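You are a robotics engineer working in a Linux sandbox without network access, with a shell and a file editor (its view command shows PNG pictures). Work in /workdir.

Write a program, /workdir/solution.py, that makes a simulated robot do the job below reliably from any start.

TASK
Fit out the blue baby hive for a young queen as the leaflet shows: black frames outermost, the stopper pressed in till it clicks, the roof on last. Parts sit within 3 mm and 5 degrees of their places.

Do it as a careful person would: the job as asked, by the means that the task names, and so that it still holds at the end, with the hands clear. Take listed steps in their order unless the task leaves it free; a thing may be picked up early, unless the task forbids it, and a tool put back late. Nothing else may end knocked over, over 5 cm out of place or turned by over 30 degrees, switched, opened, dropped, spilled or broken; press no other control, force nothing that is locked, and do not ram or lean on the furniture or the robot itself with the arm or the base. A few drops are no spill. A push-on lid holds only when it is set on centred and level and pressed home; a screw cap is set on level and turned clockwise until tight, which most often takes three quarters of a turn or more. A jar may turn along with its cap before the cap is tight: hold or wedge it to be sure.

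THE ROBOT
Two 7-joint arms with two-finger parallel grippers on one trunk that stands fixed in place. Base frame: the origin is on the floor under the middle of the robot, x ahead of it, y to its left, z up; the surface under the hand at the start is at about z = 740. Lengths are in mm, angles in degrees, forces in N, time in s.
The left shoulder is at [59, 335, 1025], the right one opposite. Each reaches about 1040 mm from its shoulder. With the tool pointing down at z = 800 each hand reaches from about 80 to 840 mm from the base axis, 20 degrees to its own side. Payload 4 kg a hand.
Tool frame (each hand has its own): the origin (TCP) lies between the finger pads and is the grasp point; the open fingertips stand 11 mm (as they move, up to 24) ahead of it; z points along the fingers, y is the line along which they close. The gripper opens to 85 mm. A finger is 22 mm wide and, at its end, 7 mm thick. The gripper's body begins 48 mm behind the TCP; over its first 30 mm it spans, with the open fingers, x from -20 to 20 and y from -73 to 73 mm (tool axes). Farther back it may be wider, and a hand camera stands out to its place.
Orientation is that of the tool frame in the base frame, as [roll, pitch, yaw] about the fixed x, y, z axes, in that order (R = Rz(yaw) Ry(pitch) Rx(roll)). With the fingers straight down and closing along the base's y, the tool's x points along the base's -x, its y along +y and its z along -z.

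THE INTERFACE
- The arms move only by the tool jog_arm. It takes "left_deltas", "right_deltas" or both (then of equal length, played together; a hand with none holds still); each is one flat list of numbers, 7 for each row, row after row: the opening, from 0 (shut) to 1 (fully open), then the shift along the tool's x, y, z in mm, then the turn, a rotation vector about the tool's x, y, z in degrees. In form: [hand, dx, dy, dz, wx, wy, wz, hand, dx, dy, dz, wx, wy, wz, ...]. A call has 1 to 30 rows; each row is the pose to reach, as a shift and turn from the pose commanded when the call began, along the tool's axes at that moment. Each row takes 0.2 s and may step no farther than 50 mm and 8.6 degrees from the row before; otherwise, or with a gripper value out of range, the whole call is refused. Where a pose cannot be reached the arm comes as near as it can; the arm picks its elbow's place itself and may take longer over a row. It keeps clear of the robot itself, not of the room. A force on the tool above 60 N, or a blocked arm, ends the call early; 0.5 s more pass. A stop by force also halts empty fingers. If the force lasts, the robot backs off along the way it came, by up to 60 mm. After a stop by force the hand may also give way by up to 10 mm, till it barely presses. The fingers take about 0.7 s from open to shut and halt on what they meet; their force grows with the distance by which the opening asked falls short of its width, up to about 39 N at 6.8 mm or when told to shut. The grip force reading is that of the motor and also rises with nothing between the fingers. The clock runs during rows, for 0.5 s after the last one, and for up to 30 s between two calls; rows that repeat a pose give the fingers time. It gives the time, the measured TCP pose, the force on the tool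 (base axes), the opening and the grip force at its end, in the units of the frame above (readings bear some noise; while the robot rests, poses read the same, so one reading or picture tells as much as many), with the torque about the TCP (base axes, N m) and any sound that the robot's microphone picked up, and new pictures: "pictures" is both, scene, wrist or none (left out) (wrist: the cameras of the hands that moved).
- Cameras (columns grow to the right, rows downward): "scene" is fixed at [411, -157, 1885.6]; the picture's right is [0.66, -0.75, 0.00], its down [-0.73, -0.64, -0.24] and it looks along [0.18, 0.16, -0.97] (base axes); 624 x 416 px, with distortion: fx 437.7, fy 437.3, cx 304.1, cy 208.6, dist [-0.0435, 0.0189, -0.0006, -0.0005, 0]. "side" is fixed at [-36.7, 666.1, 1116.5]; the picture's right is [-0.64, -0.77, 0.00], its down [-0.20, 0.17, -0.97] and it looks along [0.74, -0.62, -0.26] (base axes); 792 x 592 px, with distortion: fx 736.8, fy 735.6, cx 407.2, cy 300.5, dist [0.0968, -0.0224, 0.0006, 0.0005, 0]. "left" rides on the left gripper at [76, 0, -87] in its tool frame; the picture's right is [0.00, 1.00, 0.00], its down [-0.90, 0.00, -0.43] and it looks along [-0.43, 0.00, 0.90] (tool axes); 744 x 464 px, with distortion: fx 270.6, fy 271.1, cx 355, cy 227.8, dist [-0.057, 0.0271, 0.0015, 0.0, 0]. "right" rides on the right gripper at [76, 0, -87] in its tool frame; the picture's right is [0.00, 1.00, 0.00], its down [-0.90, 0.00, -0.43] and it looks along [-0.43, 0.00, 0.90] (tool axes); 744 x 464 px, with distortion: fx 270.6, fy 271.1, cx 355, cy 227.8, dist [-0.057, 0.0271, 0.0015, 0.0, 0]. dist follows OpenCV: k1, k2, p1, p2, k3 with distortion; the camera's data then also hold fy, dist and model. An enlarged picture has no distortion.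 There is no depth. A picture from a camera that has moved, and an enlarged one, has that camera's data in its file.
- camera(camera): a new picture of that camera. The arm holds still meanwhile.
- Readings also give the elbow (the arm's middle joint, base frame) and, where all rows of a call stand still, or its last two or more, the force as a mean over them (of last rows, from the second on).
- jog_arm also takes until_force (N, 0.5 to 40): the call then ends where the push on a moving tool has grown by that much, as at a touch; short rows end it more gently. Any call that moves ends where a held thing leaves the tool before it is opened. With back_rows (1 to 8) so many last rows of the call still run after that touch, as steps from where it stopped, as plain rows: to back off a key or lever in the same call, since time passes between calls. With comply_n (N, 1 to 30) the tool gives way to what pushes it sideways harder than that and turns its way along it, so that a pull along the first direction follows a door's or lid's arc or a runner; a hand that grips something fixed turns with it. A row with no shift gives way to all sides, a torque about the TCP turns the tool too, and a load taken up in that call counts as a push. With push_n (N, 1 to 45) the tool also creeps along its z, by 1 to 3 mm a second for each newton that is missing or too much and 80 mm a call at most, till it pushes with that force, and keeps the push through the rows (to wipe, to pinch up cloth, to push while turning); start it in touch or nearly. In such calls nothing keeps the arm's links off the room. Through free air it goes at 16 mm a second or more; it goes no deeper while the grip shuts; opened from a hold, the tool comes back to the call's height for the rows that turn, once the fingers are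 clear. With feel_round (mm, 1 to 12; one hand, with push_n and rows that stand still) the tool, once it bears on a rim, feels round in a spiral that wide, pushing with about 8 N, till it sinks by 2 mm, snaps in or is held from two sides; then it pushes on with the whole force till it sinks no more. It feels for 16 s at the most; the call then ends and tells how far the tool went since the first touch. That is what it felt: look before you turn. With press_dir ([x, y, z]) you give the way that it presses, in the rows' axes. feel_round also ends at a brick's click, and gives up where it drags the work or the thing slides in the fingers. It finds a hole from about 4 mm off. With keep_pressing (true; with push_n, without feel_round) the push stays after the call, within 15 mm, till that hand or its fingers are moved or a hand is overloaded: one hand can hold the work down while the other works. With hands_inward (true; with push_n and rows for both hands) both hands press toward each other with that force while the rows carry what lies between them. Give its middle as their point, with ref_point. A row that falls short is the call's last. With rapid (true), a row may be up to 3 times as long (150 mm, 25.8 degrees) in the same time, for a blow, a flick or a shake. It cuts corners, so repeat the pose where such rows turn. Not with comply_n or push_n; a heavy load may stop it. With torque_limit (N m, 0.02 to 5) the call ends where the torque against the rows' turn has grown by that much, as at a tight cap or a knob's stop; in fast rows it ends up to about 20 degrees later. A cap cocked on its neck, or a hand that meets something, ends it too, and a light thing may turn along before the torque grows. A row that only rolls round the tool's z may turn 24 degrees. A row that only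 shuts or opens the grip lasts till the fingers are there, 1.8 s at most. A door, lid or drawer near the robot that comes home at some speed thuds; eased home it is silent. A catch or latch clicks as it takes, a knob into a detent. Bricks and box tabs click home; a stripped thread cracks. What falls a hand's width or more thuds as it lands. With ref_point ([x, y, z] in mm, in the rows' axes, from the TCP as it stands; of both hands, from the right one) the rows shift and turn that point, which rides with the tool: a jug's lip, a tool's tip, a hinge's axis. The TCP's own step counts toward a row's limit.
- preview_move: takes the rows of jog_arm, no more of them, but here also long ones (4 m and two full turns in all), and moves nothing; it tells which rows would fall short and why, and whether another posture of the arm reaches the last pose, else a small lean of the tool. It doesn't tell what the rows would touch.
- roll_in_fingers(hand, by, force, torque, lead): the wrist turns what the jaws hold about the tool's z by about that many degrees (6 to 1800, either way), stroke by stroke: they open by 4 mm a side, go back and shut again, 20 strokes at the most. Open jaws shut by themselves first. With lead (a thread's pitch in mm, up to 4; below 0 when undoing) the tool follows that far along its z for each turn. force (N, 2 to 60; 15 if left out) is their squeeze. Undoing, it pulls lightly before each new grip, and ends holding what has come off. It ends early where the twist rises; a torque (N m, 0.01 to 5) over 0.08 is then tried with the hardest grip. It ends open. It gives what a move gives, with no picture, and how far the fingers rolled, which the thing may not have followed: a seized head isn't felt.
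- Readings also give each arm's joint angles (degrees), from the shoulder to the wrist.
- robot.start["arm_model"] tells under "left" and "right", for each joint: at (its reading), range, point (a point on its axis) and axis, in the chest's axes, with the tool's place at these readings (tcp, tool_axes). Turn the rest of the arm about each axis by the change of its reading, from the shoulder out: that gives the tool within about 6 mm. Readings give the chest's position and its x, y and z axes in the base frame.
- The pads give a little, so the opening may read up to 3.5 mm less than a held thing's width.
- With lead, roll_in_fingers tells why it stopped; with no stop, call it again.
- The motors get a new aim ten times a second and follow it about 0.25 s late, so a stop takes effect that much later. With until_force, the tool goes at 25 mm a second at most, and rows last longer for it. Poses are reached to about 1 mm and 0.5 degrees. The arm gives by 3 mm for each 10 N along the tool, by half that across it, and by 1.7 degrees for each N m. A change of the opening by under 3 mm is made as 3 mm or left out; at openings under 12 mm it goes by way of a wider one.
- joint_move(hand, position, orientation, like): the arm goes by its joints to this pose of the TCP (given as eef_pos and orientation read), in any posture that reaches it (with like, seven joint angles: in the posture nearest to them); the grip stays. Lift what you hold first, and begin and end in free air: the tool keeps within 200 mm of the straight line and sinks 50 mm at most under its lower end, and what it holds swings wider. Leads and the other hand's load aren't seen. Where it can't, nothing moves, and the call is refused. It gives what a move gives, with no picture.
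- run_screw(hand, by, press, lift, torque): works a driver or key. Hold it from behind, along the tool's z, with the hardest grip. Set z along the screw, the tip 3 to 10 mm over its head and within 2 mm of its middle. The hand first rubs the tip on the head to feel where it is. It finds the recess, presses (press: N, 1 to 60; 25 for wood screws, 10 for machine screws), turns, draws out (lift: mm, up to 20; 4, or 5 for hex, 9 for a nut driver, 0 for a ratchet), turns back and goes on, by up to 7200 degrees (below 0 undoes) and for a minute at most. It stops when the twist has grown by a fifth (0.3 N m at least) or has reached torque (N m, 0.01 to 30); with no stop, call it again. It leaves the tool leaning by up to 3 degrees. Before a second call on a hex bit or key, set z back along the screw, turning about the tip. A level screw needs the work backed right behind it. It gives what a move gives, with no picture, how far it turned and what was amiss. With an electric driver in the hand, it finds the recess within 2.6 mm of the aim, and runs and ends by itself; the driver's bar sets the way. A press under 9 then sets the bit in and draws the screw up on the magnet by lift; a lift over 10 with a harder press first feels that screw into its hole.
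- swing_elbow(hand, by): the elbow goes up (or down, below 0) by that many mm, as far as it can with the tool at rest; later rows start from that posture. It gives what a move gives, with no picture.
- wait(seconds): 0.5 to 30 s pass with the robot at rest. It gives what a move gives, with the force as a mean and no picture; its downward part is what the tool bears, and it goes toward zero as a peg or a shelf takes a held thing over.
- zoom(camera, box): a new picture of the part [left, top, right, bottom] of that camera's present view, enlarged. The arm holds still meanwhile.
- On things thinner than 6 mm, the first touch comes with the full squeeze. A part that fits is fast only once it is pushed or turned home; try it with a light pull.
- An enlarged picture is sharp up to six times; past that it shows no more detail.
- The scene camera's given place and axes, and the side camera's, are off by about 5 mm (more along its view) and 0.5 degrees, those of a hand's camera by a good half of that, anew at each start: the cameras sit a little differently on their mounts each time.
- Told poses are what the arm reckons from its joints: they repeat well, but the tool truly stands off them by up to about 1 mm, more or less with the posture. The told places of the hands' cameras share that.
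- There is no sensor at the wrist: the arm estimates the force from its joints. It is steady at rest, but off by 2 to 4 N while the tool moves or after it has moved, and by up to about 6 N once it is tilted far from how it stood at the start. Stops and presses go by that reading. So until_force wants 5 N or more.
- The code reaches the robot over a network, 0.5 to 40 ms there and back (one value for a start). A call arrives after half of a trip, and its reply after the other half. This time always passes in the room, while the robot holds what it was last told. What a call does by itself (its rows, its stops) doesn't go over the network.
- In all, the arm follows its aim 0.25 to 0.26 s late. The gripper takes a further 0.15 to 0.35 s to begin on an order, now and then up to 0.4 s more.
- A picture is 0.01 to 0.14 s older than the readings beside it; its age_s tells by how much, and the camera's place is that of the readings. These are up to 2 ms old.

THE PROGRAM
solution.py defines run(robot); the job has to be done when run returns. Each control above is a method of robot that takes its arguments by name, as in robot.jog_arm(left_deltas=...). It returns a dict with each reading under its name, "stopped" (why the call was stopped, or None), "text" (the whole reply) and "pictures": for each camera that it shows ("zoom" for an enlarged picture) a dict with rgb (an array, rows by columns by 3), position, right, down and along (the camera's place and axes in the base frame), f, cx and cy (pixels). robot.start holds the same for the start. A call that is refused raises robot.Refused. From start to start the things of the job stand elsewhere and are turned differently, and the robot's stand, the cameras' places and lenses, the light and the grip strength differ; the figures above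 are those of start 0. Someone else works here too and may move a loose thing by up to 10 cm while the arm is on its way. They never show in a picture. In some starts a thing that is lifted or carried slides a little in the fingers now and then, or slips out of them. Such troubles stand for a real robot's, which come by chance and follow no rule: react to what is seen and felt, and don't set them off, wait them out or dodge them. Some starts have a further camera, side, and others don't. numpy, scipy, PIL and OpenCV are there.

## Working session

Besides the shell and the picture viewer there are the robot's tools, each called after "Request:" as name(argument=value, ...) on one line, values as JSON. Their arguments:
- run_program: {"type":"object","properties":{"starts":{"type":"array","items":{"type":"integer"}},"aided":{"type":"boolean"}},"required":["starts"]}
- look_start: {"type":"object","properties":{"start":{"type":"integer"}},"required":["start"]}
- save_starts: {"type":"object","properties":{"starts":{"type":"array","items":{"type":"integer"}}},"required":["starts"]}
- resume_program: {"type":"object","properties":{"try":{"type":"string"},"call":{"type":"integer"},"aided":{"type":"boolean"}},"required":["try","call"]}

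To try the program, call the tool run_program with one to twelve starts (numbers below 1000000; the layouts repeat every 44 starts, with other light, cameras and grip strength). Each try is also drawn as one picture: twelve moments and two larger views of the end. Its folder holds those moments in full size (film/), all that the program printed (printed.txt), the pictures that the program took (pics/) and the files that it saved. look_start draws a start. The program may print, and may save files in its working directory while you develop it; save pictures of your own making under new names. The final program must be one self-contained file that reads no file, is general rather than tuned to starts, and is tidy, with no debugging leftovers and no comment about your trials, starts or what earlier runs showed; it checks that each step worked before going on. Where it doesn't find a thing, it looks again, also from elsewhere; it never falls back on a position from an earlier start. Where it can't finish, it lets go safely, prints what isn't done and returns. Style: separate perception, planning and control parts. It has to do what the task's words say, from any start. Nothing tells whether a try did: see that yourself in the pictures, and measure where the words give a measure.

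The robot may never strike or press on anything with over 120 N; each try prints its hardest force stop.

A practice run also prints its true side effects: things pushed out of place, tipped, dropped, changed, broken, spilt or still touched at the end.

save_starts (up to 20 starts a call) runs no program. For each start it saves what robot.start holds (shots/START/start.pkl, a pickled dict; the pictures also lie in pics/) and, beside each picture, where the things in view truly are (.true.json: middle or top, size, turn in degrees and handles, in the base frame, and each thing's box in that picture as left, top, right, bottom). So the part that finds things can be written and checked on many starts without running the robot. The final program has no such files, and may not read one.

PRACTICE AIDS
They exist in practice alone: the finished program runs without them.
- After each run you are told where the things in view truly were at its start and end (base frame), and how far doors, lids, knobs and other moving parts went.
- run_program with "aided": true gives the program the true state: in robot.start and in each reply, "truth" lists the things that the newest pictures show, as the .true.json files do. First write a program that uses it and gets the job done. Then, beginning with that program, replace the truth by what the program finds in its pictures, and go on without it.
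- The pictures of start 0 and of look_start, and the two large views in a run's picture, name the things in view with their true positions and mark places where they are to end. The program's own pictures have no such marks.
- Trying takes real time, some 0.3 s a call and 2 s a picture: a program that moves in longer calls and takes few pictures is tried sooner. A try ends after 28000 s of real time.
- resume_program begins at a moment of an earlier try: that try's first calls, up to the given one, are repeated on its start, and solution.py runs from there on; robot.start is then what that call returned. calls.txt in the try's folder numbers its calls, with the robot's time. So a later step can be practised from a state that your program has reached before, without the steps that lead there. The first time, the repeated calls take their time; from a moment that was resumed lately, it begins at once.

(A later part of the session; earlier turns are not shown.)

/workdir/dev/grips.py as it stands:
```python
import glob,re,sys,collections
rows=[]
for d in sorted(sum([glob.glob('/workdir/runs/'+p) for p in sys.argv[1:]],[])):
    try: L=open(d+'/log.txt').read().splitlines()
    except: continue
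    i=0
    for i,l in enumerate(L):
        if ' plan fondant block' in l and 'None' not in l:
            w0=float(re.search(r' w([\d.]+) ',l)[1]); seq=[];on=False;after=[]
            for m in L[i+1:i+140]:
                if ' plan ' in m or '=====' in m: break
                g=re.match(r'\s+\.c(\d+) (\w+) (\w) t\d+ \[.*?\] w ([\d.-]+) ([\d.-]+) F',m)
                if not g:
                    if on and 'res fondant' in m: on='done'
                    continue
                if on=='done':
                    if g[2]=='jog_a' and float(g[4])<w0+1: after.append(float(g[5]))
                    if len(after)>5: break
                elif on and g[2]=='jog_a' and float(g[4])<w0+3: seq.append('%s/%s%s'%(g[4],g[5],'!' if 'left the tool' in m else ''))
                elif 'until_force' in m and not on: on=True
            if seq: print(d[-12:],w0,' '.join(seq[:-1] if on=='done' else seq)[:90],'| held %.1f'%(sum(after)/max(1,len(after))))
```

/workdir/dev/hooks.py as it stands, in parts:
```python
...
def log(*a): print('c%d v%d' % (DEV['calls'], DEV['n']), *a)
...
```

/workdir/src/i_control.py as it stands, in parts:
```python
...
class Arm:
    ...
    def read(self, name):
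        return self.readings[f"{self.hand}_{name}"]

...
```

```bash
cd /workdir; cat src/h_pick.py; python3 dev/grips.py '043*' | tail -30
```

```text
SKEWS = [turn("x", roll) @ turn("z", yaw) for roll, yaw in product((0, -15, 15), (0, -18, 18, -36, 36))]


@dataclass(eq=False)
class Pick:
    """How an arm takes up a part that is turned by a twin.

    The hand may stand askew, for the jaws square the part up. It comes down to the entry
    and leaves by the exit; both are shifts from the grip.
    """
    chain: Chain
    twin: np.ndarray
    grip: Grip
    skew: int = 0
    opening: float = None
    entry: np.ndarray = None
    exit: np.ndarray = None
    cost: float = NO_PICK

    def tool(self, part_pose):
        pinch = shift(z=finger_reach(self.grip.width) - 5)
        return part_pose @ self.twin @ self.grip.tool @ pinch @ SKEWS[self.skew] @ inv(pinch)


class Surroundings:
    """What a hand has to keep clear of round a part; all of it ends below a height."""

    def __init__(self, part, things, table, height):
        self.things = sorted(things, key=lambda thing: np.linalg.norm(thing.middle() - part.middle()))
        self.height = height
        mat = np.clip(lowest(part) - TABLE_Z, 0, BOARD_THICKNESS)
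        self.into_table = inv(shift(z=mat) @ table.pose)

    @classmethod
    def within(cls, scene, part):
        return cls(part, scene.others(part), scene.table, scene.skyline([]))

    def _over_table(self, points):
        inside, _, height = apply(self.into_table, points).T
        return height[inside > -6].min(initial=25.0) + 0.5

    def hits(self, hand):
        """A quick test by the hand's corners alone."""
        corners = hand.points(hand.shape.corners)
        return self._over_table(corners) < 0.3 or any(
            depth_of_points(apply(inv(thing.pose), corners), thing.shape, 0.3) < 0.3 for thing in self.things)

    def room(self, thing, *more):
        points = thing.points(np.r_[thing.shape.corners, thing.shape.edge])
        return min(self._over_table(points), clearance(thing, [*self.things, *more]))

    def passes(self, thing, places, least, *more):
        """Whether a thing keeps more than the least room as it is shifted along straight legs."""
        for start, end in zip(places, places[1:]):
            steps = int(np.ceil(np.linalg.norm(end - start) / 10))
            for place in np.linspace(start, end, steps + 1)[1:]:
                if self.room(thing.at(shift(*(place - places[0])) @ thing.pose), *more) <= least:
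                    return False
        return True


def hands_fit(held, grip, room):
    """Whether one hand can come for a grip, and the other then draw back from the held one."""
    giver, taker = (gripper_at(each.tool, each.approach_opening) for each in (held, grip))
    return held.tool[:3, 2] @ grip.tool[:3, 2] < 0.82 - room / 25 and all(
        clearance(one.at(one.pose @ shift(z=-back)), [other]) > room
        for back in (0, 12, 30) for one, other in ((giver, taker), (taker, giver)))


def meeting_pose(left_tool, right_tool, middle, height):
    """A part's pose before the chest at which both hands reach their tools in it with ease."""
    wanted = [(0.6, -0.7, -0.35), (0.6, 0.7, -0.35), UP]
    given = [left_tool[:3, 2], right_tool[:3, 2], left_tool[:3, 0]]
    rotation = Rotation.align_vectors(wanted, given, weights=(1, 1, 0.02))[0].as_matrix()
    return pose(rotation, (600, 0, height) - rotation @ middle)


class Fetching:
    """Plans how a step's part gets into a hand that can set it in its place.

    The hands pass the part between them if it does not lie so that one of them can take
    it by one of the step's own grips. The first chain is that of the usual hand.
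    """

    def __init__(self, step, chains):
        self.step, self.part, self.chains = step, step.part, chains
        self.soft = step.grips[0].soft
        self.failed = []
        self.passing_costs = {}

    def other(self, chain):
        return self.chains[chain is self.chains[0]]

    def placing_cost(self, chain, grip):
        """How hard it is for an arm to set the part in its place by one of the step's grips."""
        tools = [self.step.target(offset) @ grip.tool for offset in (self.step.gates[0], (0, 0, 0))]
        excess = strain(chain, tools)
        usual = chain is self.chains[0]
        return grip.cost + excess + 12 * (not usual) if excess < (40 if usual else 12) else np.inf

    def free(self, grip):
        """Whether the open hand can come straight along its fingers for a grip."""
        hand = gripper_at(grip.tool, grip.approach_opening)
        return all(clearance(hand.at(grip.tool @ shift(z=-back)), [self.part.at(np.eye(4))]) > 0.8
                   for back in (0, 15, 35))

    def last_pass(self, taker, held, room):
        """The best twin and grip of the step's own by which an arm can take the part over."""
        costs = {grip: self.placing_cost(taker, grip) for grip in self.step.grips}
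        options = product(sorted((grip for grip in costs if costs[grip] < np.inf), key=costs.get),
                          self.part.twins())
        return next((Pick(taker, twin, grip) for grip, twin in options
                     if hands_fit(held, grip.twinned(twin), room)), None)

    def next_pass(self, giver, held, room):
        """How the other arm takes the part over: for good, or to pass it back. None if it can't."""
        taker = self.other(giver)
        last = self.last_pass(taker, held, room)
        if last or min(self.placing_cost(giver, grip) for grip in self.step.grips) == np.inf:
            return last
        options = sorted(any_grips(self.part.shape, self.soft),
                         key=lambda grip: grip.cost + 12 * held.tool[:3, 2] @ grip.tool[:3, 2])
        return next((Pick(taker, np.eye(4), grip) for grip in options[:400] if hands_fit(held, grip, room)
                     and self.free(grip) and self.last_pass(giver, grip, room)), None)

    def passing_cost(self, chain, grip):
        """What it costs to get from a grip to one of the step's own."""
        if (chain, grip) not in self.passing_costs:
            following = self.next_pass(chain, grip, HAND_ROOMS[0])
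            self.passing_costs[chain, grip] = 15 * (following.grip not in self.step.grips) if following else np.inf
        return self.passing_costs[chain, grip]

    def _options(self, own, skews):
        """Picks by the step's own grips or by any others, each with the least that it costs."""
        part, step = self.part, self.step
        twins = part.twins() if own or part.symmetry < 90 else [np.eye(4)]
        grips = step.grips if own else any_grips(part.shape, self.soft)
        for twin, grip, chain in product(twins, grips, self.chains):
            if (part.pose @ twin @ grip.tool)[2, 2] > 0.1:
                continue
            if own:
                base = self.placing_cost(chain, grip) + gap(part.pose @ twin, step.target())[1] / 30
            else:
                base = 40 + grip.cost + 3 * (chain is self.chains[0])
            for skew in skews:
                pick = Pick(chain, twin, grip, skew)
                tool = pick.tool(part.pose)
                if SHORTEST_STRETCH - 30 < chain.stretch(tool) < FULL_STRETCH + 3:
                    lean = 180 - lean_of(tool)
                    awkward = max(0.0, lean - 50) / 2 + (0 if own else lean / 10 + 3 * (tool[0, 0] < 0))
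                    askew = lean_of(SKEWS[skew]) + abs(yaw_of(SKEWS[skew])) * 2 / 3
                    yield base + strain(chain, [tool]) + awkward + askew, pick

    def _route(self, pick, around):
        """Sets a pick's opening, entry and exit; returns what its lack of room costs."""
        grip, part, tool = pick.grip, self.part, pick.tool(self.part.pose)
        shut = gripper_at(tool, grip.width)
        if around.hits(shut) or around.room(shut) < 0.3:
            return np.inf
        awkward = 180 - lean_of(tool) > EASY_LEAN or abs(yaw_of(tool)) > EASY_HEADING
        if awkward and not pick.chain.reaches(tool):
            return np.inf

        def way(things, asides, least, *more):
            for aside in asides:
                corner = shift(*aside) @ tool
                moved = [thing.at(shift(*aside) @ thing.pose) for thing in things]
                places = [each[:3, 3] for each in (tool, corner, raised(pick.chain, corner, moved, around.height))]
                reached = pick.chain.reaches(corner) if awkward else pick.chain.stretch(corner) < FULL_STRETCH + 3
                if reached and all(around.passes(thing, places, bound, *more) for thing, bound in zip(things, least)):
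                    return shift(*aside)
            return None

        def crowding(opening):
            hand = gripper_at(tool, opening)
            room, slack = around.room(hand), clearance(hand, [part]) if pick.skew else (opening - grip.width) / 2
            return 6 * max(0.0, 3.0 - room) + 3 * max(0.0, 5.0 - slack) if min(room, slack - 1.5) > 0.3 else np.inf

        extras = (14, 8, 22, 32) if pick.skew else (14, 8)
        pick.opening = min((min(grip.width + extra, FULL_OPENING) for extra in extras), key=crowding)
        cost, wide = crowding(pick.opening), gripper_at(tool, pick.opening)
        backwards = [-back * tool[:3, 2] for back in (0, 30, 80)]
        pick.entry = way([wide], backwards, [min(around.room(wide), 1.0) - 0.3], part) if cost < np.inf else None
        if pick.entry is None:
            return np.inf
        sideways = [apply(turn("z", angle), (length, 0, 6)) for length in (15, 45) for angle in range(0, 360, 45)]
        pick.exit = way([part, shut], backwards + sideways, [min(around.room(part), 0.0) - 1.5, 0.0])
        if pick.exit is None:
            pick.exit, cost = pick.entry, cost + 25
        return cost + 8 * sum(np.less(gap(tool, earlier), (12, 25)).all() for earlier in self.failed)

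    def pick(self, around):
        """The best way to take up the part, or None."""
        best, least = None, np.inf
        for own, skews in product((True, False), ([0], range(1, len(SKEWS)))):
            if least < 40 * (not own) + 12 * (0 not in skews) + 5:
                continue
            for cost, pick in sorted(self._options(own, skews), key=lambda option: option[0]):
                if cost >= least - 2:
                    break
                cost += self._route(pick, around)
                if cost < least and not own:
                    cost += self.passing_cost(pick.chain, pick.grip)
                if cost < least:
                    best, least = replace(pick, cost=cost), cost
        return best


def cost_after(fetching, scene, thing, new_pose):
    """What the best pick would cost once a thing, and what rests on it, has been moved."""
    old_pose, thing.pose = thing.pose, new_pose
    scene.follow()
    pick = Fetching(fetching.step, fetching.chains).pick(Surroundings.within(scene, fetching.part))
    thing.pose = old_pose
    scene.follow()
    return pick.cost if pick else NO_PICK


def plan_room(fetching, scene):
    """What a pick costs after the most helpful slide of the hive, and the hive's pose then.

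    For a part in or behind the hive, a nearer hive helps even if no pick comes of it at once.
    """
    hive, part = scene.hive, fetching.part
    x, y, _ = apply(inv(hive.pose), part.middle())
    beside = abs(x) - HIVE.high[0] - part.shape.radius
    options = [(np.inf, None)]
    for goal in hive_moves(scene) if beside < 60 and scene.cover not in scene.seats else ():
        cost, way = cost_after(fetching, scene, hive, goal), (goal - hive.pose)[:3, 3]
        if cost < NO_PICK:
            options.append((cost + 0.05 * np.linalg.norm(way), goal))
        elif beside < 0 and y > HIVE.low[1] and way[0] < -25:
            options.append((cost + way[0] + abs(way[1]) / 5, goal))
    return min(options, key=itemgetter(0))


def needs_edge(fetching):
    """Whether a part lies so flat that no hand could take it up even from a bare table."""
    part = fetching.part
    alone = part.at(shift(*((620, 0, TABLE_Z) - np.r_[part.middle()[:2], lowest(part)])) @ part.pose)
    bare = Surroundings(alone, [], Scene().table, TABLE_Z + RIM_Z)
    return Fetching(replace(fetching.step, part=alone), fetching.chains).pick(bare) is None


def drag_ways(part, around, to_edge):
    """Clear shifts that take a part into the open or part way over the table's edge, the best first."""
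    middle, least = part.middle(), min(around.room(part), 0.0) - 1.5
    edges = np.concatenate([thing.points(thing.shape.edge) for thing in around.things])
    walls = cKDTree(edges[edges[:, 2] > lowest(part) + 12, :2])
    depth = apply(around.into_table, middle)[0]
    depths = np.r_[np.arange(OVERHANG_DEPTH if to_edge else 60, depth + 40, 12), depth]
    ways = np.array([(goal - depth, aside, 0) for goal in depths for aside in range(-150, 151, 15)])
    costs = ((0.9 if to_edge else 0.3) * ways[:, 0] + 0.1 * np.linalg.norm(ways, axis=1)
             - np.minimum(walls.query((middle + ways @ around.into_table[:3, :3])[:, :2])[0], 110))
    for way in ways[np.argsort(costs)] @ around.into_table[:3, :3]:
        if np.linalg.norm(way) > 12 and around.passes(part, [middle, middle + way], least):
            yield way


def pressing_hands(part, around):
    """Shut hands just over a part's level faces, those near its middle first; none where it would tip."""
    shape, above = part.shape, apply(inv(part.pose), part.middle() + 1e4 * UP)
    level = shape.face_normal @ part.pose[2, :3] > 0.75
    spots = part.points(shape.face[level & ~shape.hides(shape.face, above)])
    spots = spots[spots[:, 2] < lowest(part) + 45]
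    spots = spots[np.argsort(np.linalg.norm((spots - part.points(shape.face.mean(0)))[:, :2], axis=1))]
    for spot, heading in product(np.r_[spots[:2], spots[4:60:8]], sorted(range(-90, 91, 15), key=abs)):
        for grip in top_grips(spot, 0, (30, 40, 20, 50, 10, 0), heading):
            hand = gripper_at(shift(z=2) @ grip.tool, 0)
            if not around.hits(hand) and around.room(hand, part) > 0.5:
                yield hand


@dataclass
class Drag:
    """An arm, the pose at which its shut fingers press on a part, and the way they take it."""
    chain: Chain
    tool: np.ndarray
    way: np.ndarray


def plan_drag(fetching, scene):
    """What a pick costs after the most helpful drag of the part, and that drag."""
    part = fetching.part
    around = Surroundings.within(scene, part)
    hands = list(pressing_hands(part, around))

    def drag_along(way):
        for hand, chain in product(hands, fetching.chains):
            tools, start = [hand.pose, shift(*way) @ hand.pose], hand.pose[:3, 3]
            top = raised(chain, hand.pose, [hand], around.height)[:3, 3]
            if (strain(chain, tools) < 8 and not around.hits(hand.at(tools[1]))
                    and all(around.passes(hand, [start, end], 0.5) for end in (start + way, top))):
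                return Drag(chain, shift(z=-2) @ hand.pose, way)
        return None

    options = []
    for way in islice(drag_ways(part, around, needs_edge(fetching)), 60):
        if len(options) < 8 and all(np.linalg.norm(way - drag.way) > 20 for _, drag in options):
            drag = drag_along(way)
            if drag:
                cost = cost_after(fetching, scene, part, shift(*way) @ part.pose)
                options.append((cost + 2 * len(options), drag))
    return min(options, key=itemgetter(0), default=(np.inf, None))
043_start135 21.0 20.9/1.4 20.9/0.9 20.3/2.6 | held 2.6
043_start135 21.0 20.9/1.7 20.9/1.1 20.3/2.6 | held 2.5
043_start146 21.0 20.8/1.6 20.5/2.9 | held 2.9
043_start146 21.0 20.8/0.7 20.5/2.7 | held 2.7
043_start154 21.0 20.9/2.1 | held 2.1
043_start154 21.0 20.9/2.1 | held 1.9
043_start161 21.0 20.8/0.9 20.4/2.8 | held 2.6
043_start161 21.0 20.4/2.7 | held 2.6
043_start203 21.0 20.4/2.7 | held 2.2
043_start203 21.0 20.8/1.9 20.8/0.8 20.4/2.5 | held 2.6
043_start206 21.0 20.9/1.7 | held 1.8
043_start206 21.0 20.9/1.9 | held 2.0
043_start209 21.0 20.8/1.5 20.3/2.8 | held 2.5
043_start209 21.0 20.8/1.3 20.3/2.7 | held 2.8
043_start214 21.0 20.8/2.7 | held 1.9
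043_start214 21.0 20.8/2.6 | held 3.1
```

```bash
cd /workdir; grep -n 'hive plan' runs/043_start214/log.txt; awk '/c205 /,/c345 /' runs/043_start214/log.txt | grep -v 'track\|  res\|hunt' | cut -c1-230 | sed -n 1,140p
```

```text
59:c46 v14 hive plan [808.6 -35.6 740.1 | -0.0 0.0 -91.0] -> [768.6 -35.6 740.1 | -0.0 0.0 -85.0]
76:c62 v17 hive plan [770.0 -34.7 740.1 | -0.1 -0.0 -84.3] -> [768.6 -35.6 740.1 | -0.0 0.0 -85.0]
   .c205 jog_a l t421 [599.4, 123.2, 906.3] w 85.2 0.0 F [-0.4, 1.7, -0.1] q [-12, 49, -62, 88, 55, 59, -40]   
   .c206 jog_a l t422 [599.3, 123.3, 906.1] w 85.2 0.1 F [-0.3, 1.7, -0.1] q [-12, 49, -62, 88, 55, 59, -40]   
   .c208 jog_a l t426 [510.3, 13.1, 895.2] w 85.2 0.0 F [-1.3, 2.4, -1.6] q [50, 47, -17, 91, 67, 73, -135]   
   .c209 jog_a l t427 [510.4, 13.4, 895.3] w 85.2 0.0 F [-1.4, 2.4, -1.6] q [50, 47, -17, 91, 67, 73, -135]   
   .c211 jog_a l t430 [527.2, 151.5, 953.3] w 85.2 0.1 F [-0.9, 0.5, -2.3] q [-15, 20, -45, 121, 62, 17, -59]   
   .c212 jog_a l t431 [527.2, 151.5, 953.3] w 85.2 0.1 F [-0.9, 0.4, -2.3] q [-15, 20, -45, 121, 63, 17, -59]   
c213 v59 confirm_fallen fondant block True [679.8 97.9 750.9 | 79.9 -89.3 -93.2]
   .c214 jog_a l t433 [527.2, 151.5, 953.3] w 57.2 0.0 F [-0.9, 0.6, -2.3] q [-15, 20, -45, 121, 62, 17, -59]   
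   .c215 jog_a l t436 [651.0, 104.0, 898.8] w 57.2 0.1 F [0.6, -0.7, -0.4] q [6, 57, -42, 52, 35, 81, -7]   
   .c216 jog_a l t437 [651.2, 104.4, 899.6] w 57.2 0.1 F [-0.1, -0.9, -0.5] q [6, 57, -42, 52, 35, 81, -7]   
   .c217 jog_a l t443 [652.7, 104.2, 765.8] w 57.2 0.3 F [-1.3, 0.9, 0.9] q [6, 66, -39, 60, 39, 65, -11] {'until_force': 6.0} stopped in row 6 (left hand): the force on the tool changed by as much as was asked; the commanded pose
   .c218 jog_a l t444 [652.8, 104.0, 765.8] w 57.2 0.1 F [-1.3, 0.8, 0.6] q [6, 66, -39, 60, 39, 65, -11]   
   .c219 jog_a l t448 [653.1, 103.6, 899.3] w 57.2 0.0 F [-1.1, 0.3, -1.9] q [6, 57, -42, 52, 35, 80, -7]   
! take_up failed c219
   .c220 jog_a l t450 [653.1, 103.7, 899.3] w 85.2 0.2 F [-1.1, 0.2, -1.9] q [6, 57, -42, 52, 35, 80, -7]   
   .c221 jog_a l t455 [600.8, 289.9, 971.5] w 85.2 0.1 F [-0.2, -0.2, -1.3] q [-57, 69, -84, 85, 25, 58, 64]   
   .c222 jog_a l t456 [600.8, 289.8, 971.5] w 85.2 0.0 F [-0.2, -0.3, -1.4] q [-57, 69, -84, 85, 25, 58, 64]   
   .c224 jog_a l t459 [596.9, 124.7, 981.2] w 85.2 0.0 F [0.5, 0.7, -0.7] q [-2, 34, -39, 81, 27, 58, -20]   
   .c225 jog_a l t460 [596.8, 124.7, 981.4] w 85.2 0.1 F [0.5, 0.7, -0.7] q [-2, 34, -39, 81, 27, 58, -20]   
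   .c227 jog_a l t464 [487.8, 0.7, 970.6] w 85.2 0.2 F [0.1, 1.6, -1.8] q [67, 38, 7, 88, 50, 70, -120]   
   .c228 jog_a l t465 [487.9, 0.8, 970.8] w 85.2 0.0 F [0.1, 1.6, -1.7] q [67, 38, 7, 88, 50, 70, -120]   
   .c230 jog_a l t469 [490.9, 165.8, 1023.5] w 85.2 0.0 F [-0.5, -0.4, -2.1] q [22, 1, 1, 125, -1, 14, 2]   
   .c231 jog_a l t470 [490.9, 165.7, 1023.2] w 85.2 0.1 F [-0.5, -0.4, -2.1] q [22, 1, 1, 125, -1, 14, 2]   
   .c233 jog_a l t485 [594.6, 315.9, 971.4] w 85.2 0.0 F [-0.4, 0.5, -0.9] q [-33, 40, -14, 85, -43, 70, 118]   
   .c234 jog_a l t486 [594.5, 315.7, 971.6] w 85.2 0.1 F [-0.4, 0.4, -0.8] q [-33, 40, -14, 85, -43, 70, 118]   
   .c236 jog_a l t490 [597.0, 124.2, 981.2] w 85.2 0.0 F [0.3, 0.2, -0.7] q [40, 31, 32, 83, -21, 57, 17]   
   .c237 jog_a l t491 [597.3, 124.7, 981.2] w 85.2 0.0 F [0.1, -0.3, -1.0] q [40, 31, 32, 83, -21, 57, 17]   
   .c239 jog_a l t496 [465.4, -14.2, 970.8] w 85.2 0.0 F [-0.8, 1.5, -2.5] q [95, 47, 51, 88, 19, 58, -98]   
   .c240 jog_a l t497 [465.5, -14.2, 970.9] w 85.2 0.1 F [-0.9, 1.5, -2.5] q [95, 46, 51, 88, 19, 58, -98]   
   .c242 jog_a l t501 [495.1, 164.3, 1046.2] w 85.2 0.0 F [-1.2, 0.0, -0.7] q [60, 0, 40, 117, -2, 28, 3]   
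   .c243 jog_a l t502 [495.1, 164.2, 1046.0] w 85.2 0.1 F [-1.1, 0.0, -0.7] q [60, 0, 40, 117, -2, 28, 3]   
! located c244 v67 fondant block [645. 106. 750.] lean 90 err 1.5 tilt 90
c244 v67 plan fondant block R any w35.0 ax1 cost 13.1 skew0 open43 [608.7 114.7 772.4 | -179.9 -29.9 -13.4] (array([ 0., -0., -0.]), array([ 0., -0., -0.])) cpu 2.4
! plan R any w35.0 ax1 cost 13.1 skew0 open43
   .c245 jog_a l t517 [500.4, 408.6, 1152.0] w 85.2 0.1 F [0.1, 1.2, -2.9] q [46, -15, 49, 108, 11, 42, 1]   
   .c246 jog_a l t518 [500.5, 408.4, 1151.8] w 85.2 0.1 F [0.0, 1.2, -3.0] q [46, -15, 49, 108, 11, 42, 1]   
   .c247 jog_a r t524 [489.0, 156.6, 893.9] w 84.8 0.1 F [1.3, 2.7, 0.2] q [64, 54, -12, 72, 65, 72, -121]   
   .c248 jog_a r t525 [488.5, 156.8, 952.4] w 84.8 0.2 F [0.5, 1.9, -0.2] q [63, 50, -14, 69, 64, 77, -116]   
   .c249 joint r t528 [488.7, 156.4, 955.8] w 84.8 0.0 F [2.2, 2.3, -0.8] q [49, 58, -49, 67, 87, 95, -120]   
   .c250 jog_a r t529 [488.2, 156.4, 897.2] w 84.8 0.1 F [1.0, 3.1, 1.2] q [49, 63, -47, 70, 89, 93, -125]   
   .c252 jog_a r t533 [604.7, 75.0, 906.9] w 84.8 0.0 F [-0.2, 1.5, -1.3] q [11, 65, -74, 63, 69, 76, -34]   
   .c253 jog_a r t534 [604.7, 75.0, 907.3] w 84.8 0.1 F [-0.2, 1.4, -1.3] q [11, 65, -74, 63, 69, 76, -34]   
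   .c255 jog_a r t538 [651.3, -58.3, 896.4] w 85.2 0.0 F [-0.8, 3.8, -0.7] q [-23, 92, -105, 69, 60, 69, 50]   
   .c256 jog_a r t539 [651.2, -58.3, 896.6] w 85.2 0.1 F [-0.8, 3.8, -0.7] q [-23, 92, -105, 69, 60, 69, 50]   
   .c258 jog_a r t543 [515.8, 8.5, 930.0] w 84.8 0.0 F [1.4, 2.7, 0.4] q [-12, 65, -90, 120, 114, 66, -84]   
   .c259 jog_a r t544 [516.0, 8.4, 930.2] w 85.2 0.0 F [1.4, 2.7, 0.3] q [-12, 65, -90, 120, 114, 66, -84]   
c260 v71 confirm_fallen fondant block True [612.2 113.3 749.7 | -25.9 -89.7 -168.0]
   .c261 jog_a r t546 [515.9, 8.4, 930.1] w 42.8 0.2 F [1.5, 2.7, 0.4] q [-12, 65, -90, 120, 114, 66, -84]   
   .c262 jog_a r t549 [610.3, 113.5, 903.4] w 42.8 0.0 F [1.6, 1.1, 1.6] q [27, 70, -76, 58, 96, 92, -95]   
   .c263 jog_a r t550 [610.4, 113.3, 904.2] w 42.8 0.2 F [1.5, 1.3, 1.7] q [27, 70, -76, 58, 96, 92, -95]   
   .c264 jog_a r t556 [610.9, 113.4, 771.6] w 42.8 0.1 F [0.6, 1.2, -0.2] q [26, 81, -71, 63, 103, 84, -104] {'until_force': 6.0}  
   .c265 jog_a r t557 [610.9, 113.4, 771.6] w 34.5 1.4 F [0.7, 1.5, -0.1] q [26, 81, -71, 63, 103, 84, -104]   
   .c266 wait r t558 [610.9, 113.4, 771.6] w 34.5 1.4 F [0.8, 1.5, -0.1] q [26, 81, -71, 63, 103, 84, -104]   
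   .c267 wait r t560 [610.9, 113.4, 771.6] w 34.5 2.2 F [0.8, 1.4, -0.2] q [26, 81, -71, 63, 103, 84, -104]   
   .c268 jog_a r t561 [610.9, 113.4, 771.6] w 43.5 0.1 F [0.7, 1.4, -0.2] q [26, 81, -71, 63, 103, 84, -104]   
   .c269 jog_a r t562 [610.9, 113.4, 771.6] w 34.8 0.8 F [0.7, 1.4, -0.3] q [26, 81, -71, 63, 103, 84, -104]   
   .c270 wait r t563 [610.9, 113.4, 771.6] w 34.8 0.9 F [0.7, 1.5, -0.2] q [26, 81, -71, 63, 103, 84, -104]   
   .c271 wait r t564 [610.9, 113.4, 771.6] w 34.8 1.1 F [0.6, 1.4, -0.2] q [26, 81, -71, 63, 103, 84, -104]   
   .c272 jog_a r t566 [610.9, 113.4, 771.6] w 42.8 0.1 F [0.6, 1.5, -0.2] q [26, 81, -71, 63, 103, 84, -104]   
   .c273 jog_a r t567 [610.9, 113.5, 771.6] w 34.5 2.4 F [0.6, 1.4, -0.1] q [26, 81, -71, 63, 103, 84, -104]   
   .c274 wait r t568 [610.9, 113.4, 771.6] w 34.5 2.0 F [0.6, 1.3, -0.2] q [26, 81, -71, 63, 103, 84, -104]   
   .c275 wait r t569 [610.9, 113.4, 771.6] w 34.5 2.7 F [0.8, 1.5, 0.0] q [26, 81, -71, 63, 103, 84, -104]   
   .c276 jog_a r t571 [610.7, 113.1, 796.5] w 34.5 2.2 F [0.0, 1.6, -2.7] q [26, 78, -72, 63, 101, 85, -103]   
   .c277 jog_a r t574 [610.7, 113.3, 912.3] w 34.5 2.4 F [-0.6, 1.1, -3.1] q [27, 70, -76, 57, 96, 92, -95]   
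! meet c278 v72 w21.0 ax0
   .c279 jog_a r t577 [610.6, 113.8, 1013.8] w 34.5 2.4 F [0.5, 2.3, -1.9] q [31, 63, -77, 46, 92, 98, -84]   
   .c280 joint r t583 [581.6, -188.3, 1020.4] w 34.5 2.1 F [0.7, 4.2, -0.9] q [-61, 61, -75, 116, 121, -13, -37]   
   .c281 jog_a r t584 [581.6, -188.3, 1020.2] w 34.5 2.5 F [0.6, 4.0, -0.9] q [-60, 61, -75, 116, 121, -13, -37]   
   .c282 jog_a l t588 [536.7, 262.7, 1147.9] w 85.2 0.1 F [-0.3, 0.2, -2.3] q [96, -56, 82, 113, -10, 30, 23]   
   .c283 jog_a l t589 [536.8, 262.9, 1148.0] w 85.2 0.1 F [-0.3, 0.1, -2.3] q [96, -56, 81, 113, -10, 30, 23]   
   .c284 jog_a r t591 [581.3, -38.1, 1020.8] w 34.5 2.2 F [0.0, 3.5, -2.1] q [-39, 82, -97, 119, 129, 30, -41]   
   .c286 jog_a l t598 [556.6, 110.8, 1085.7] w 85.2 0.1 F [1.2, 1.3, -1.6] q [121, -56, 90, 123, -10, -1, 22] {'until_force': 6.0}  
c287 v74 meet True hold moved [-2.24  2.02 -0.55 -0.47  0.45  0.95]
   .c288 jog_a l t601 [556.6, 110.9, 1085.9] w 34.5 0.0 F [1.2, 1.4, -1.6] q [121, -56, 90, 123, -10, -1, 22]   
   .c289 jog_a l t605 [600.3, 41.1, 1059.9] w 34.5 0.0 F [-0.3, 2.2, -2.1] q [136, -60, 97, 118, -9, -10, 23] {'until_force': 6.0}  
   .c290 jog_a l t607 [600.3, 41.1, 1059.9] w 20.8 1.6 F [-0.3, 2.2, -2.1] q [136, -60, 97, 118, -9, -10, 23]   
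   .c291 wait r t608 [581.4, -38.3, 1020.5] w 34.5 2.1 F [0.2, 3.4, -2.1] q [-39, 82, -97, 119, 129, 30, -41]   
   .c292 wait r t609 [581.3, -38.3, 1020.5] w 34.5 3.0 F [0.1, 3.4, -2.1] q [-39, 82, -97, 119, 129, 30, -41]   
   .c293 jog_a l t610 [600.3, 41.1, 1059.9] w 34.8 0.0 F [-0.3, 2.2, -2.1] q [136, -60, 97, 118, -9, -10, 23]   
   .c294 jog_a l t612 [600.3, 41.1, 1059.9] w 20.8 3.0 F [-0.3, 2.2, -2.0] q [136, -60, 97, 118, -9, -10, 23]   
   .c295 wait r t613 [581.4, -38.2, 1020.5] w 34.8 2.7 F [0.2, 3.5, -2.2] q [-39, 82, -97, 119, 129, 30, -41]   
   .c296 wait r t614 [581.4, -38.2, 1020.5] w 34.8 3.0 F [0.2, 3.6, -2.2] q [-39, 82, -97, 119, 129, 30, -41]   
   .c297 jog_a r t615 [581.4, -38.2, 1020.5] w 48.5 0.1 F [0.2, 3.4, -1.4] q [-39, 82, -97, 119, 129, 30, -41]   
   .c298 jog_a r t618 [535.6, -111.3, 1045.8] w 48.5 0.1 F [1.7, 3.9, -2.6] q [-54, 75, -98, 126, 119, 20, -37]   
   .c299 jog_a r t621 [535.7, -261.5, 1046.2] w 48.5 0.0 F [0.1, 4.9, -0.8] q [-73, 50, -69, 118, 126, -32, -43]   
   .c300 jog_a l t623 [599.8, 190.4, 1060.4] w 20.8 2.4 F [-0.3, 0.4, -4.2] q [115, -65, 93, 115, -4, 11, 26]   
   .c301 jog_a r t627 [500.3, -409.9, 1150.4] w 48.5 0.0 F [0.6, 2.3, 0.5] q [-113, -27, -59, 106, 122, -69, -115]   
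   .c302 jog_a r t628 [500.3, -409.9, 1150.4] w 48.5 0.1 F [0.6, 2.3, 0.5] q [-113, -27, -59, 106, 122, -69, -115]   
   .c303 jog_a r t630 [500.3, -409.9, 1150.4] w 85.2 0.0 F [0.6, 2.4, 0.5] q [-113, -27, -59, 106, 122, -69, -115]   
   .c304 jog_a r t631 [500.3, -409.9, 1150.4] w 85.2 0.1 F [0.5, 2.3, 0.5] q [-113, -27, -59, 106, 122, -69, -115]   
   .c305 joint r t636 [684.1, -282.7, 966.9] w 85.2 0.1 F [-1.5, 3.3, -0.6] q [-48, 65, -50, 79, 143, -53, -66]   
   .c306 jog_a r t637 [684.5, -283.1, 953.0] w 85.2 0.0 F [-0.9, 4.0, -0.4] q [-48, 67, -51, 79, 144, -52, -65]   
   .c307 jog_a l t643 [737.0, -33.3, 992.6] w 20.8 2.5 F [0.0, 1.1, -2.9] q [175, -68, 94, 85, -64, -66, 88]   {'left hand out of reach, approached as far as the arm can': 'row 16 (row 16: joint 1 at its end (1 is at the shoulder)
   .c308 jog_a l t644 [737.2, -31.6, 1036.9] w 20.8 2.3 F [0.0, 1.8, -1.8] q [176, -66, 90, 82, -67, -70, 94]   {'left hand out of reach, approached as far as the arm can': 'row 3 (row 3: joint 1 at its end (1 is at the shoulder);
   .c309 jog_a l t645 [736.8, -32.1, 1036.9] w 20.8 2.0 F [0.5, 1.3, -2.4] q [176, -66, 90, 82, -67, -70, 93]   {'left hand out of reach, approached as far as the arm can': 'row 1 (row 1: joint 1 at its end (1 is at the shoulder);
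   .c310 jog_a l t645 [736.8, -32.0, 1036.9] w 20.8 2.2 F [1.8, 0.3, -2.4] q [176, -64, 92, 82, -69, -68, 92]   {'left hand out of reach, approached as far as the arm can': 'row 1 (row 1: joint 1 at its end (1 is at the shoulder);
c312 v76   sense fondant block [-82.74 -49.78 201.89  -2.12 -15.   -10.77] bias [-1.6  -2.28  0.11 -0.15 -0.18  0.19] hold [0.1 -11.4 84.8 | -179.9 -51.1 89.6]
   .c313 jog_a l t647 [738.4, -30.9, 1036.7] w 20.8 2.3 F [-0.1, 1.6, -3.1] q [175, -62, 95, 81, -71, -65, 92] {'until_force': 6.0}  {'left hand out of reach, approached as far as the arm can': 'row 2 (row 2: joint 1 at its end (1
c315 v78   sense fondant block [-83.65 -48.05 201.66  -2.11 -15.07 -10.69] bias [-1.62 -2.35 -0.32 -0.16 -0.18  0.17] hold [0.3 -11.5 85.1 | -179.6 -51.1 89.4]
   .c316 jog_a l t649 [738.7, -30.8, 1035.6] w 20.8 2.4 F [0.4, 0.1, -3.3] q [175, -63, 94, 81, -70, -66, 92] {'until_force': 6.0}  {'left hand out of reach, approached as far as the arm can': 'row 3 (row 3: joint 1 at its end (1 
c318 v80   sense fondant block [-84.05 -47.77 200.35  -2.11 -14.75 -10.67] bias [-1.59 -2.46 -0.23 -0.17 -0.19  0.17] hold [0.0 -11.4 85.0 | 179.8 -51.2 89.8]
   .c319 jog_a l t651 [739.3, -30.1, 1035.5] w 20.8 2.3 F [0.4, 0.3, -2.8] q [175, -63, 94, 81, -70, -66, 92] {'until_force': 6.0}  {'left hand out of reach, approached as far as the arm can': 'row 2 (row 2: joint 1 at its end (1 
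c321 v82   sense fondant block [-84.49 -47.08 200.4   -2.09 -15.07 -10.69] bias [-1.77 -2.39 -0.32 -0.17 -0.18  0.19] hold [0.4 -11.5 84.9 | -179.7 -51.2 89.4]
   .c322 jog_a l t653 [740.0, -29.4, 1035.4] w 20.8 2.4 F [-0.9, 0.7, -3.0] q [176, -63, 94, 81, -70, -66, 92] {'until_force': 6.0}  {'left hand out of reach, approached as far as the arm can': 'row 2 (row 2: joint 1 at its end (1
   .c323 jog_a l t654 [740.1, -29.1, 1033.4] w 20.8 2.5 F [0.4, -0.3, -2.2] q [175, -64, 93, 81, -69, -67, 92] {'until_force': 6.0}  {'left hand out of reach, approached as far as the arm can': 'row 3 (row 3: joint 1 at its end (1
c325 v84   sense fondant block [-85.6  -46.06 198.13  -2.01 -14.78 -10.16] bias [-1.81 -2.16 -0.4  -0.17 -0.18  0.17] hold [0.2 -11.6 85.2 | 179.9 -51.1 89.7]
   .c326 jog_a l t656 [740.4, -29.5, 1032.7] w 20.8 2.2 F [-0.8, 0.8, -1.8] q [176, -64, 93, 81, -68, -67, 92] {'until_force': 6.0}  {'left hand out of reach, approached as far as the arm can': 'row 3 (row 3: joint 1 at its end (1
c328 v86   sense fondant block [-84.94 -45.7  197.54  -2.07 -14.83 -10.25] bias [-2.02 -2.04 -0.39 -0.14 -0.18  0.19] hold [0.3 -11.8 85.1 | 179.9 -51.2 89.7]
   .c329 jog_a l t658 [741.5, -28.3, 1032.3] w 20.8 2.0 F [0.1, 0.5, -2.5] q [175, -64, 94, 81, -69, -66, 92] {'until_force': 6.0}  {'left hand out of reach, approached as far as the arm can': 'row 3 (row 3: joint 1 at its end (1 
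c331 v88   sense fondant block [-86.44 -44.26 197.09  -2.05 -14.71 -10.5 ] bias [-1.83 -1.87 -0.47 -0.1  -0.17  0.18] hold [0.3 -11.9 85.2 | 179.7 -51.2 90.2]
   .c332 jog_a l t660 [742.2, -27.3, 1031.1] w 20.8 2.1 F [-1.4, 1.2, -3.1] q [176, -64, 94, 81, -69, -67, 92] {'until_force': 6.0}  {'left hand out of reach, approached as far as the arm can': 'row 3 (row 3: joint 1 at its end (1
c334 v90   sense fondant block [-87.26 -43.37 196.04  -2.09 -14.81 -10.08] bias [-1.72 -2.13 -0.22 -0.06 -0.14  0.21] hold [0.1 -11.6 84.8 | 179.8 -51.1 90.2]
   .c335 jog_a l t662 [743.0, -26.6, 1030.3] w 20.8 2.3 F [-0.5, 1.7, -3.4] q [175, -64, 94, 81, -69, -67, 92] {'until_force': 6.0}  {'left hand out of reach, approached as far as the arm can': 'row 3 (row 3: joint 1 at its end (1
c335 v90 lower fondant block 43.0
   .c336 jog_a l t663 [744.0, -25.7, 1030.1] w 20.8 2.2 F [0.5, 1.0, -3.3] q [175, -64, 94, 81, -69, -66, 92] {'until_force': 6.0}  {'left hand out of reach, approached as far as the arm can': 'row 3 (row 3: joint 1 at its end (1 
c338 v92   sense fondant block [-88.69 -41.58 194.86  -2.11 -14.93  -9.9 ] bias [-1.63 -2.05 -0.1  -0.06 -0.14  0.18] hold [0.0 -11.6 85.0 | 180.0 -51.1 89.8]
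   .c339 jog_a l t665 [744.6, -25.2, 1033.6] w 20.8 1.9 F [0.6, 1.5, -2.4] q [175, -65, 93, 81, -68, -68, 92]   
   .c340 jog_a l t666 [745.1, -24.4, 1033.3] w 20.8 2.5 F [-0.1, 1.7, -2.1] q [176, -64, 94, 81, -69, -67, 92] {'until_force': 6.0}  {'left hand out of reach, approached as far as the arm can': 'row 3 (row 3: joint 1 at its end (1
c342 v94   sense fondant block [-90.45 -39.81 198.32  -2.1  -14.79  -9.38] bias [-1.7  -2.17 -0.26  0.01 -0.09  0.22] hold [0.1 -11.4 84.9 | 179.6 -51.1 90.1]
   .c343 jog_a l t668 [746.2, -23.4, 1031.6] w 20.8 2.0 F [-0.7, 0.5, -3.4] q [175, -68, 88, 81, -65, -71, 94] {'until_force': 6.0}  {'left hand out of reach, approached as far as the arm can': 'row 3 (row 3: joint 1 at its end (1
```

```bash
cd /workdir; cat > dev/post.py <<'E'
import re,glob,sys,collections
for d in sorted(glob.glob('/workdir/runs/0[2-4]*')):
    try: L=open(d+'/log.txt').read().splitlines()
    except OSError: continue
    flips=[];lim=collections.Counter();nj=0
    for l in L:
        m=re.match(r'\s+\.c(\d+) (\w+)\s+([lr]) .* q \[(.*?)\]',l)
        if not m: continue
        q=[int(x) for x in m[4].split(',')]
        nj+=m[2]=='joint'
        if q[1]<0: flips.append((int(m[1]),m[3],q[1]))
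        for j in re.findall(r'joint (\d) at its end',l)[:1]: lim[j]+=1
    if flips or set(lim)-{'4'}: print(d[-13:],len(L),'joint',nj,'flipped',len(flips),flips[:2],flips and min(f[2] for f in flips),dict(lim))
E
python3 dev/post.py; ls runs | wc -l
```

```text
ns/020_start0 1795 joint 53 flipped 12 [(104, 'l', -6), (105, 'l', -6)] -7 {'7': 2, '6': 4}
s/020_start13 1027 joint 19 flipped 0 [] [] {'7': 1, '4': 1}
ns/020_start2 2265 joint 32 flipped 32 [(1399, 'l', -2), (1400, 'l', -2)] -98 {'1': 1}
ns/020_start6 1488 joint 36 flipped 16 [(123, 'l', -1), (124, 'l', -1)] -101 {'7': 4, '1': 1, '4': 1}
ns/021_start0 279 joint 21 flipped 9 [(110, 'l', -6), (111, 'l', -6)] -18 {}
ns/023_start0 166 joint 9 flipped 14 [(146, 'l', -5), (147, 'l', -5)] -84 {}
ns/024_start2 204 joint 3 flipped 2 [(397, 'l', -1), (398, 'l', -1)] -1 {}
ns/025_start1 1550 joint 57 flipped 14 [(1042, 'l', -1), (1043, 'l', -1)] -73 {'7': 1}
ns/025_start3 1411 joint 46 flipped 0 [] [] {'7': 2, '4': 1}
ns/025_start4 1880 joint 71 flipped 45 [(108, 'l', -8), (109, 'l', -8)] -95 {'1': 3, '7': 2}
ns/025_start7 4039 joint 61 flipped 30 [(2445, 'l', -1), (2446, 'l', -1)] -53 {'1': 3}
ns/025_start8 1224 joint 37 flipped 6 [(196, 'l', -5), (197, 'l', -5)] -35 {'4': 1}
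ns/025_start9 1655 joint 61 flipped 18 [(91, 'l', -1), (92, 'l', -1)] -93 {'1': 2, '7': 2}
ns/027_start4 179 joint 8 flipped 11 [(114, 'l', -8), (115, 'l', -8)] -32 {}
ns/029_start9 123 joint 6 flipped 4 [(618, 'r', -17), (619, 'r', -17)] -90 {'7': 1}
ns/030_start9 653 joint 22 flipped 76 [(91, 'r', -18), (92, 'r', -18)] -61 {}
ns/031_start4 493 joint 12 flipped 0 [] [] {'7': 54, '4': 1}
ns/032_start9 117 joint 3 flipped 3 [(938, 'r', -14), (939, 'r', -14)] -14 {}
s/034_start45 771 joint 13 flipped 13 [(370, 'l', -2), (371, 'l', -2)] -95 {'1': 1}
s/034_start48 694 joint 6 flipped 2 [(555, 'l', -23), (556, 'l', -23)] -23 {}
s/034_start53 775 joint 9 flipped 4 [(122, 'l', -6), (123, 'l', -5)] -18 {}
s/034_start55 723 joint 8 flipped 2 [(578, 'l', -19), (579, 'l', -19)] -19 {'4': 1}
s/034_start58 692 joint 5 flipped 2 [(554, 'l', -19), (555, 'l', -19)] -19 {}
s/034_start60 709 joint 7 flipped 2 [(561, 'l', -18), (562, 'l', -18)] -18 {'4': 1}
s/034_start61 680 joint 8 flipped 2 [(545, 'l', -19), (546, 'l', -19)] -19 {'4': 1}
s/034_start62 663 joint 5 flipped 2 [(528, 'l', -19), (529, 'l', -19)] -19 {}
s/034_start63 692 joint 6 flipped 2 [(556, 'l', -19), (557, 'l', -19)] -19 {'4': 1}
/035_start100 895 joint 13 flipped 4 [(565, 'l', -19), (566, 'l', -19)] -19 {'4': 1}
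/035_start101 1198 joint 21 flipped 27 [(643, 'l', -35), (644, 'l', -35)] -54 {'4': 1}
/035_start102 1178 joint 23 flipped 39 [(223, 'r', -18), (224, 'r', -18)] -93 {'7': 1}
/035_start103 1109 joint 23 flipped 27 [(142, 'r', -8), (143, 'r', -8)] -75 {'7': 2}
/035_start105 893 joint 7 flipped 2 [(638, 'l', -22), (639, 'l', -22)] -22 {}
/035_start107 934 joint 10 flipped 10 [(172, 'l', -4), (173, 'l', -4)] -94 {'1': 1, '4': 1}
s/035_start88 964 joint 12 flipped 6 [(502, 'r', -48), (503, 'r', -48)] -48 {}
s/035_start90 1183 joint 18 flipped 3 [(695, 'l', -17), (696, 'l', -17)] -17 {}
s/035_start93 963 joint 14 flipped 4 [(513, 'r', -38), (514, 'r', -38)] -38 {'6': 1, '4': 1}
s/035_start94 1932 joint 42 flipped 28 [(400, 'r', -11), (401, 'r', -11)] -79 {'7': 8, '4': 1, '5': 1}
s/035_start96 1111 joint 14 flipped 28 [(160, 'r', -18), (161, 'r', -18)] -104 {'1': 1, '7': 1}
s/035_start98 955 joint 14 flipped 47 [(257, 'r', -72), (258, 'r', -72)] -100 {}
/036_start101 399 joint 11 flipped 2 [(94, 'l', -3), (95, 'l', -3)] -3 {}
/036_start102 402 joint 14 flipped 2 [(311, 'r', -19), (312, 'r', -19)] -19 {}
s/036_start58 374 joint 10 flipped 2 [(280, 'r', -17), (281, 'r', -17)] -17 {}
s/036_start63 355 joint 8 flipped 2 [(264, 'r', -17), (265, 'r', -17)] -17 {}
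/037_start132 888 joint 11 flipped 12 [(481, 'l', -13), (482, 'l', -13)] -88 {'1': 1, '4': 1}
/037_start138 796 joint 5 flipped 2 [(547, 'l', -23), (548, 'l', -23)] -23 {}
/037_start140 904 joint 11 flipped 5 [(42, 'r', -8), (43, 'r', -8)] -8 {}
/037_start141 832 joint 8 flipped 2 [(584, 'l', -12), (585, 'l', -12)] -12 {}
/037_start145 853 joint 11 flipped 9 [(1, 'l', -24), (29, 'l', -49)] -55 {'4': 1}
/037_start146 793 joint 9 flipped 2 [(559, 'l', -20), (560, 'l', -20)] -20 {'4': 1}
/037_start149 804 joint 8 flipped 2 [(569, 'l', -14), (570, 'l', -14)] -14 {'4': 1}
/037_start151 891 joint 10 flipped 8 [(486, 'l', -18), (487, 'l', -18)] -52 {'1': 1, '4': 1}
/039_start154 1584 joint 33 flipped 66 [(173, 'l', -4), (174, 'l', -4)] -89 {'1': 1, '4': 1}
/039_start156 1015 joint 17 flipped 8 [(131, 'l', -3), (132, 'l', -3)] -49 {}
/039_start157 989 joint 17 flipped 18 [(389, 'l', -2), (390, 'l', -2)] -73 {}
/039_start160 818 joint 6 flipped 6 [(78, 'l', -4), (79, 'l', -4)] -28 {}
/039_start161 1120 joint 18 flipped 26 [(569, 'l', -5), (570, 'l', -5)] -61 {'1': 2, '4': 1}
/039_start163 1251 joint 15 flipped 24 [(127, 'l', -7), (128, 'l', -7)] -89 {'4': 4, '1': 2}
/043_start146 781 joint 6 flipped 2 [(546, 'l', -14), (547, 'l', -13)] -14 {'4': 1}
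/043_start154 991 joint 11 flipped 14 [(483, 'r', -34), (484, 'r', -34)] -51 {'4': 1}
/043_start161 807 joint 7 flipped 2 [(565, 'l', -11), (566, 'l', -11)] -11 {'4': 1}
/043_start206 760 joint 8 flipped 2 [(524, 'l', -14), (525, 'l', -14)] -14 {'4': 1}
/043_start209 799 joint 9 flipped 2 [(556, 'l', -19), (557, 'l', -19)] -19 {'4': 2}
/043_start214 1856 joint 28 flipped 109 [(199, 'r', -11), (200, 'r', -11)] -80 {'4': 48, '1': 68}
137
```

```bash
cd /workdir; sed -n '300,312p' runs/043_start214/calls.txt | cut -c1-420; grep -c -i refus runs/043_start214/calls.txt; grep -i refus runs/04[3]*/calls.txt runs/03[5-9]*/calls.txt | cut -c1-330 | head -30; cat dev/goon.py
```

```text
300 623.1 s jog_arm
301 627.4 s jog_arm
302 628.3 s jog_arm
303 630.0 s jog_arm
304 630.9 s jog_arm
305 635.6 s joint_move
306 637.0 s jog_arm
307 642.7 s jog_arm
308 643.9 s jog_arm
309 644.7 s jog_arm
310 645.4 s jog_arm
311 645.4 s zoom
312 645.4 s zoom
0
_fit_part = Job.fit_part
def fit_part(s, step):
    try:
        _fit_part(s, step)
        if step in DEV.get('dropped', ()): print('! RECOVERED', step.part.name)
    except Trouble as t:
        print('! SKIPPING', step.part.name)
        s.withdraw(); s.robot.camera(camera='scene')
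        s.done.append(step)
        if step.part.pose is None: step.part.pose = shift(z=-1000)
        for o in s.open_steps():
            if o.base is step.part: s.done.append(o)
            if o.part.pose is None: s.done.append(o); o.part.pose = shift(z=-1000)
Job.fit_part = lambda s, step: step in s.done or fit_part(s, step)
```

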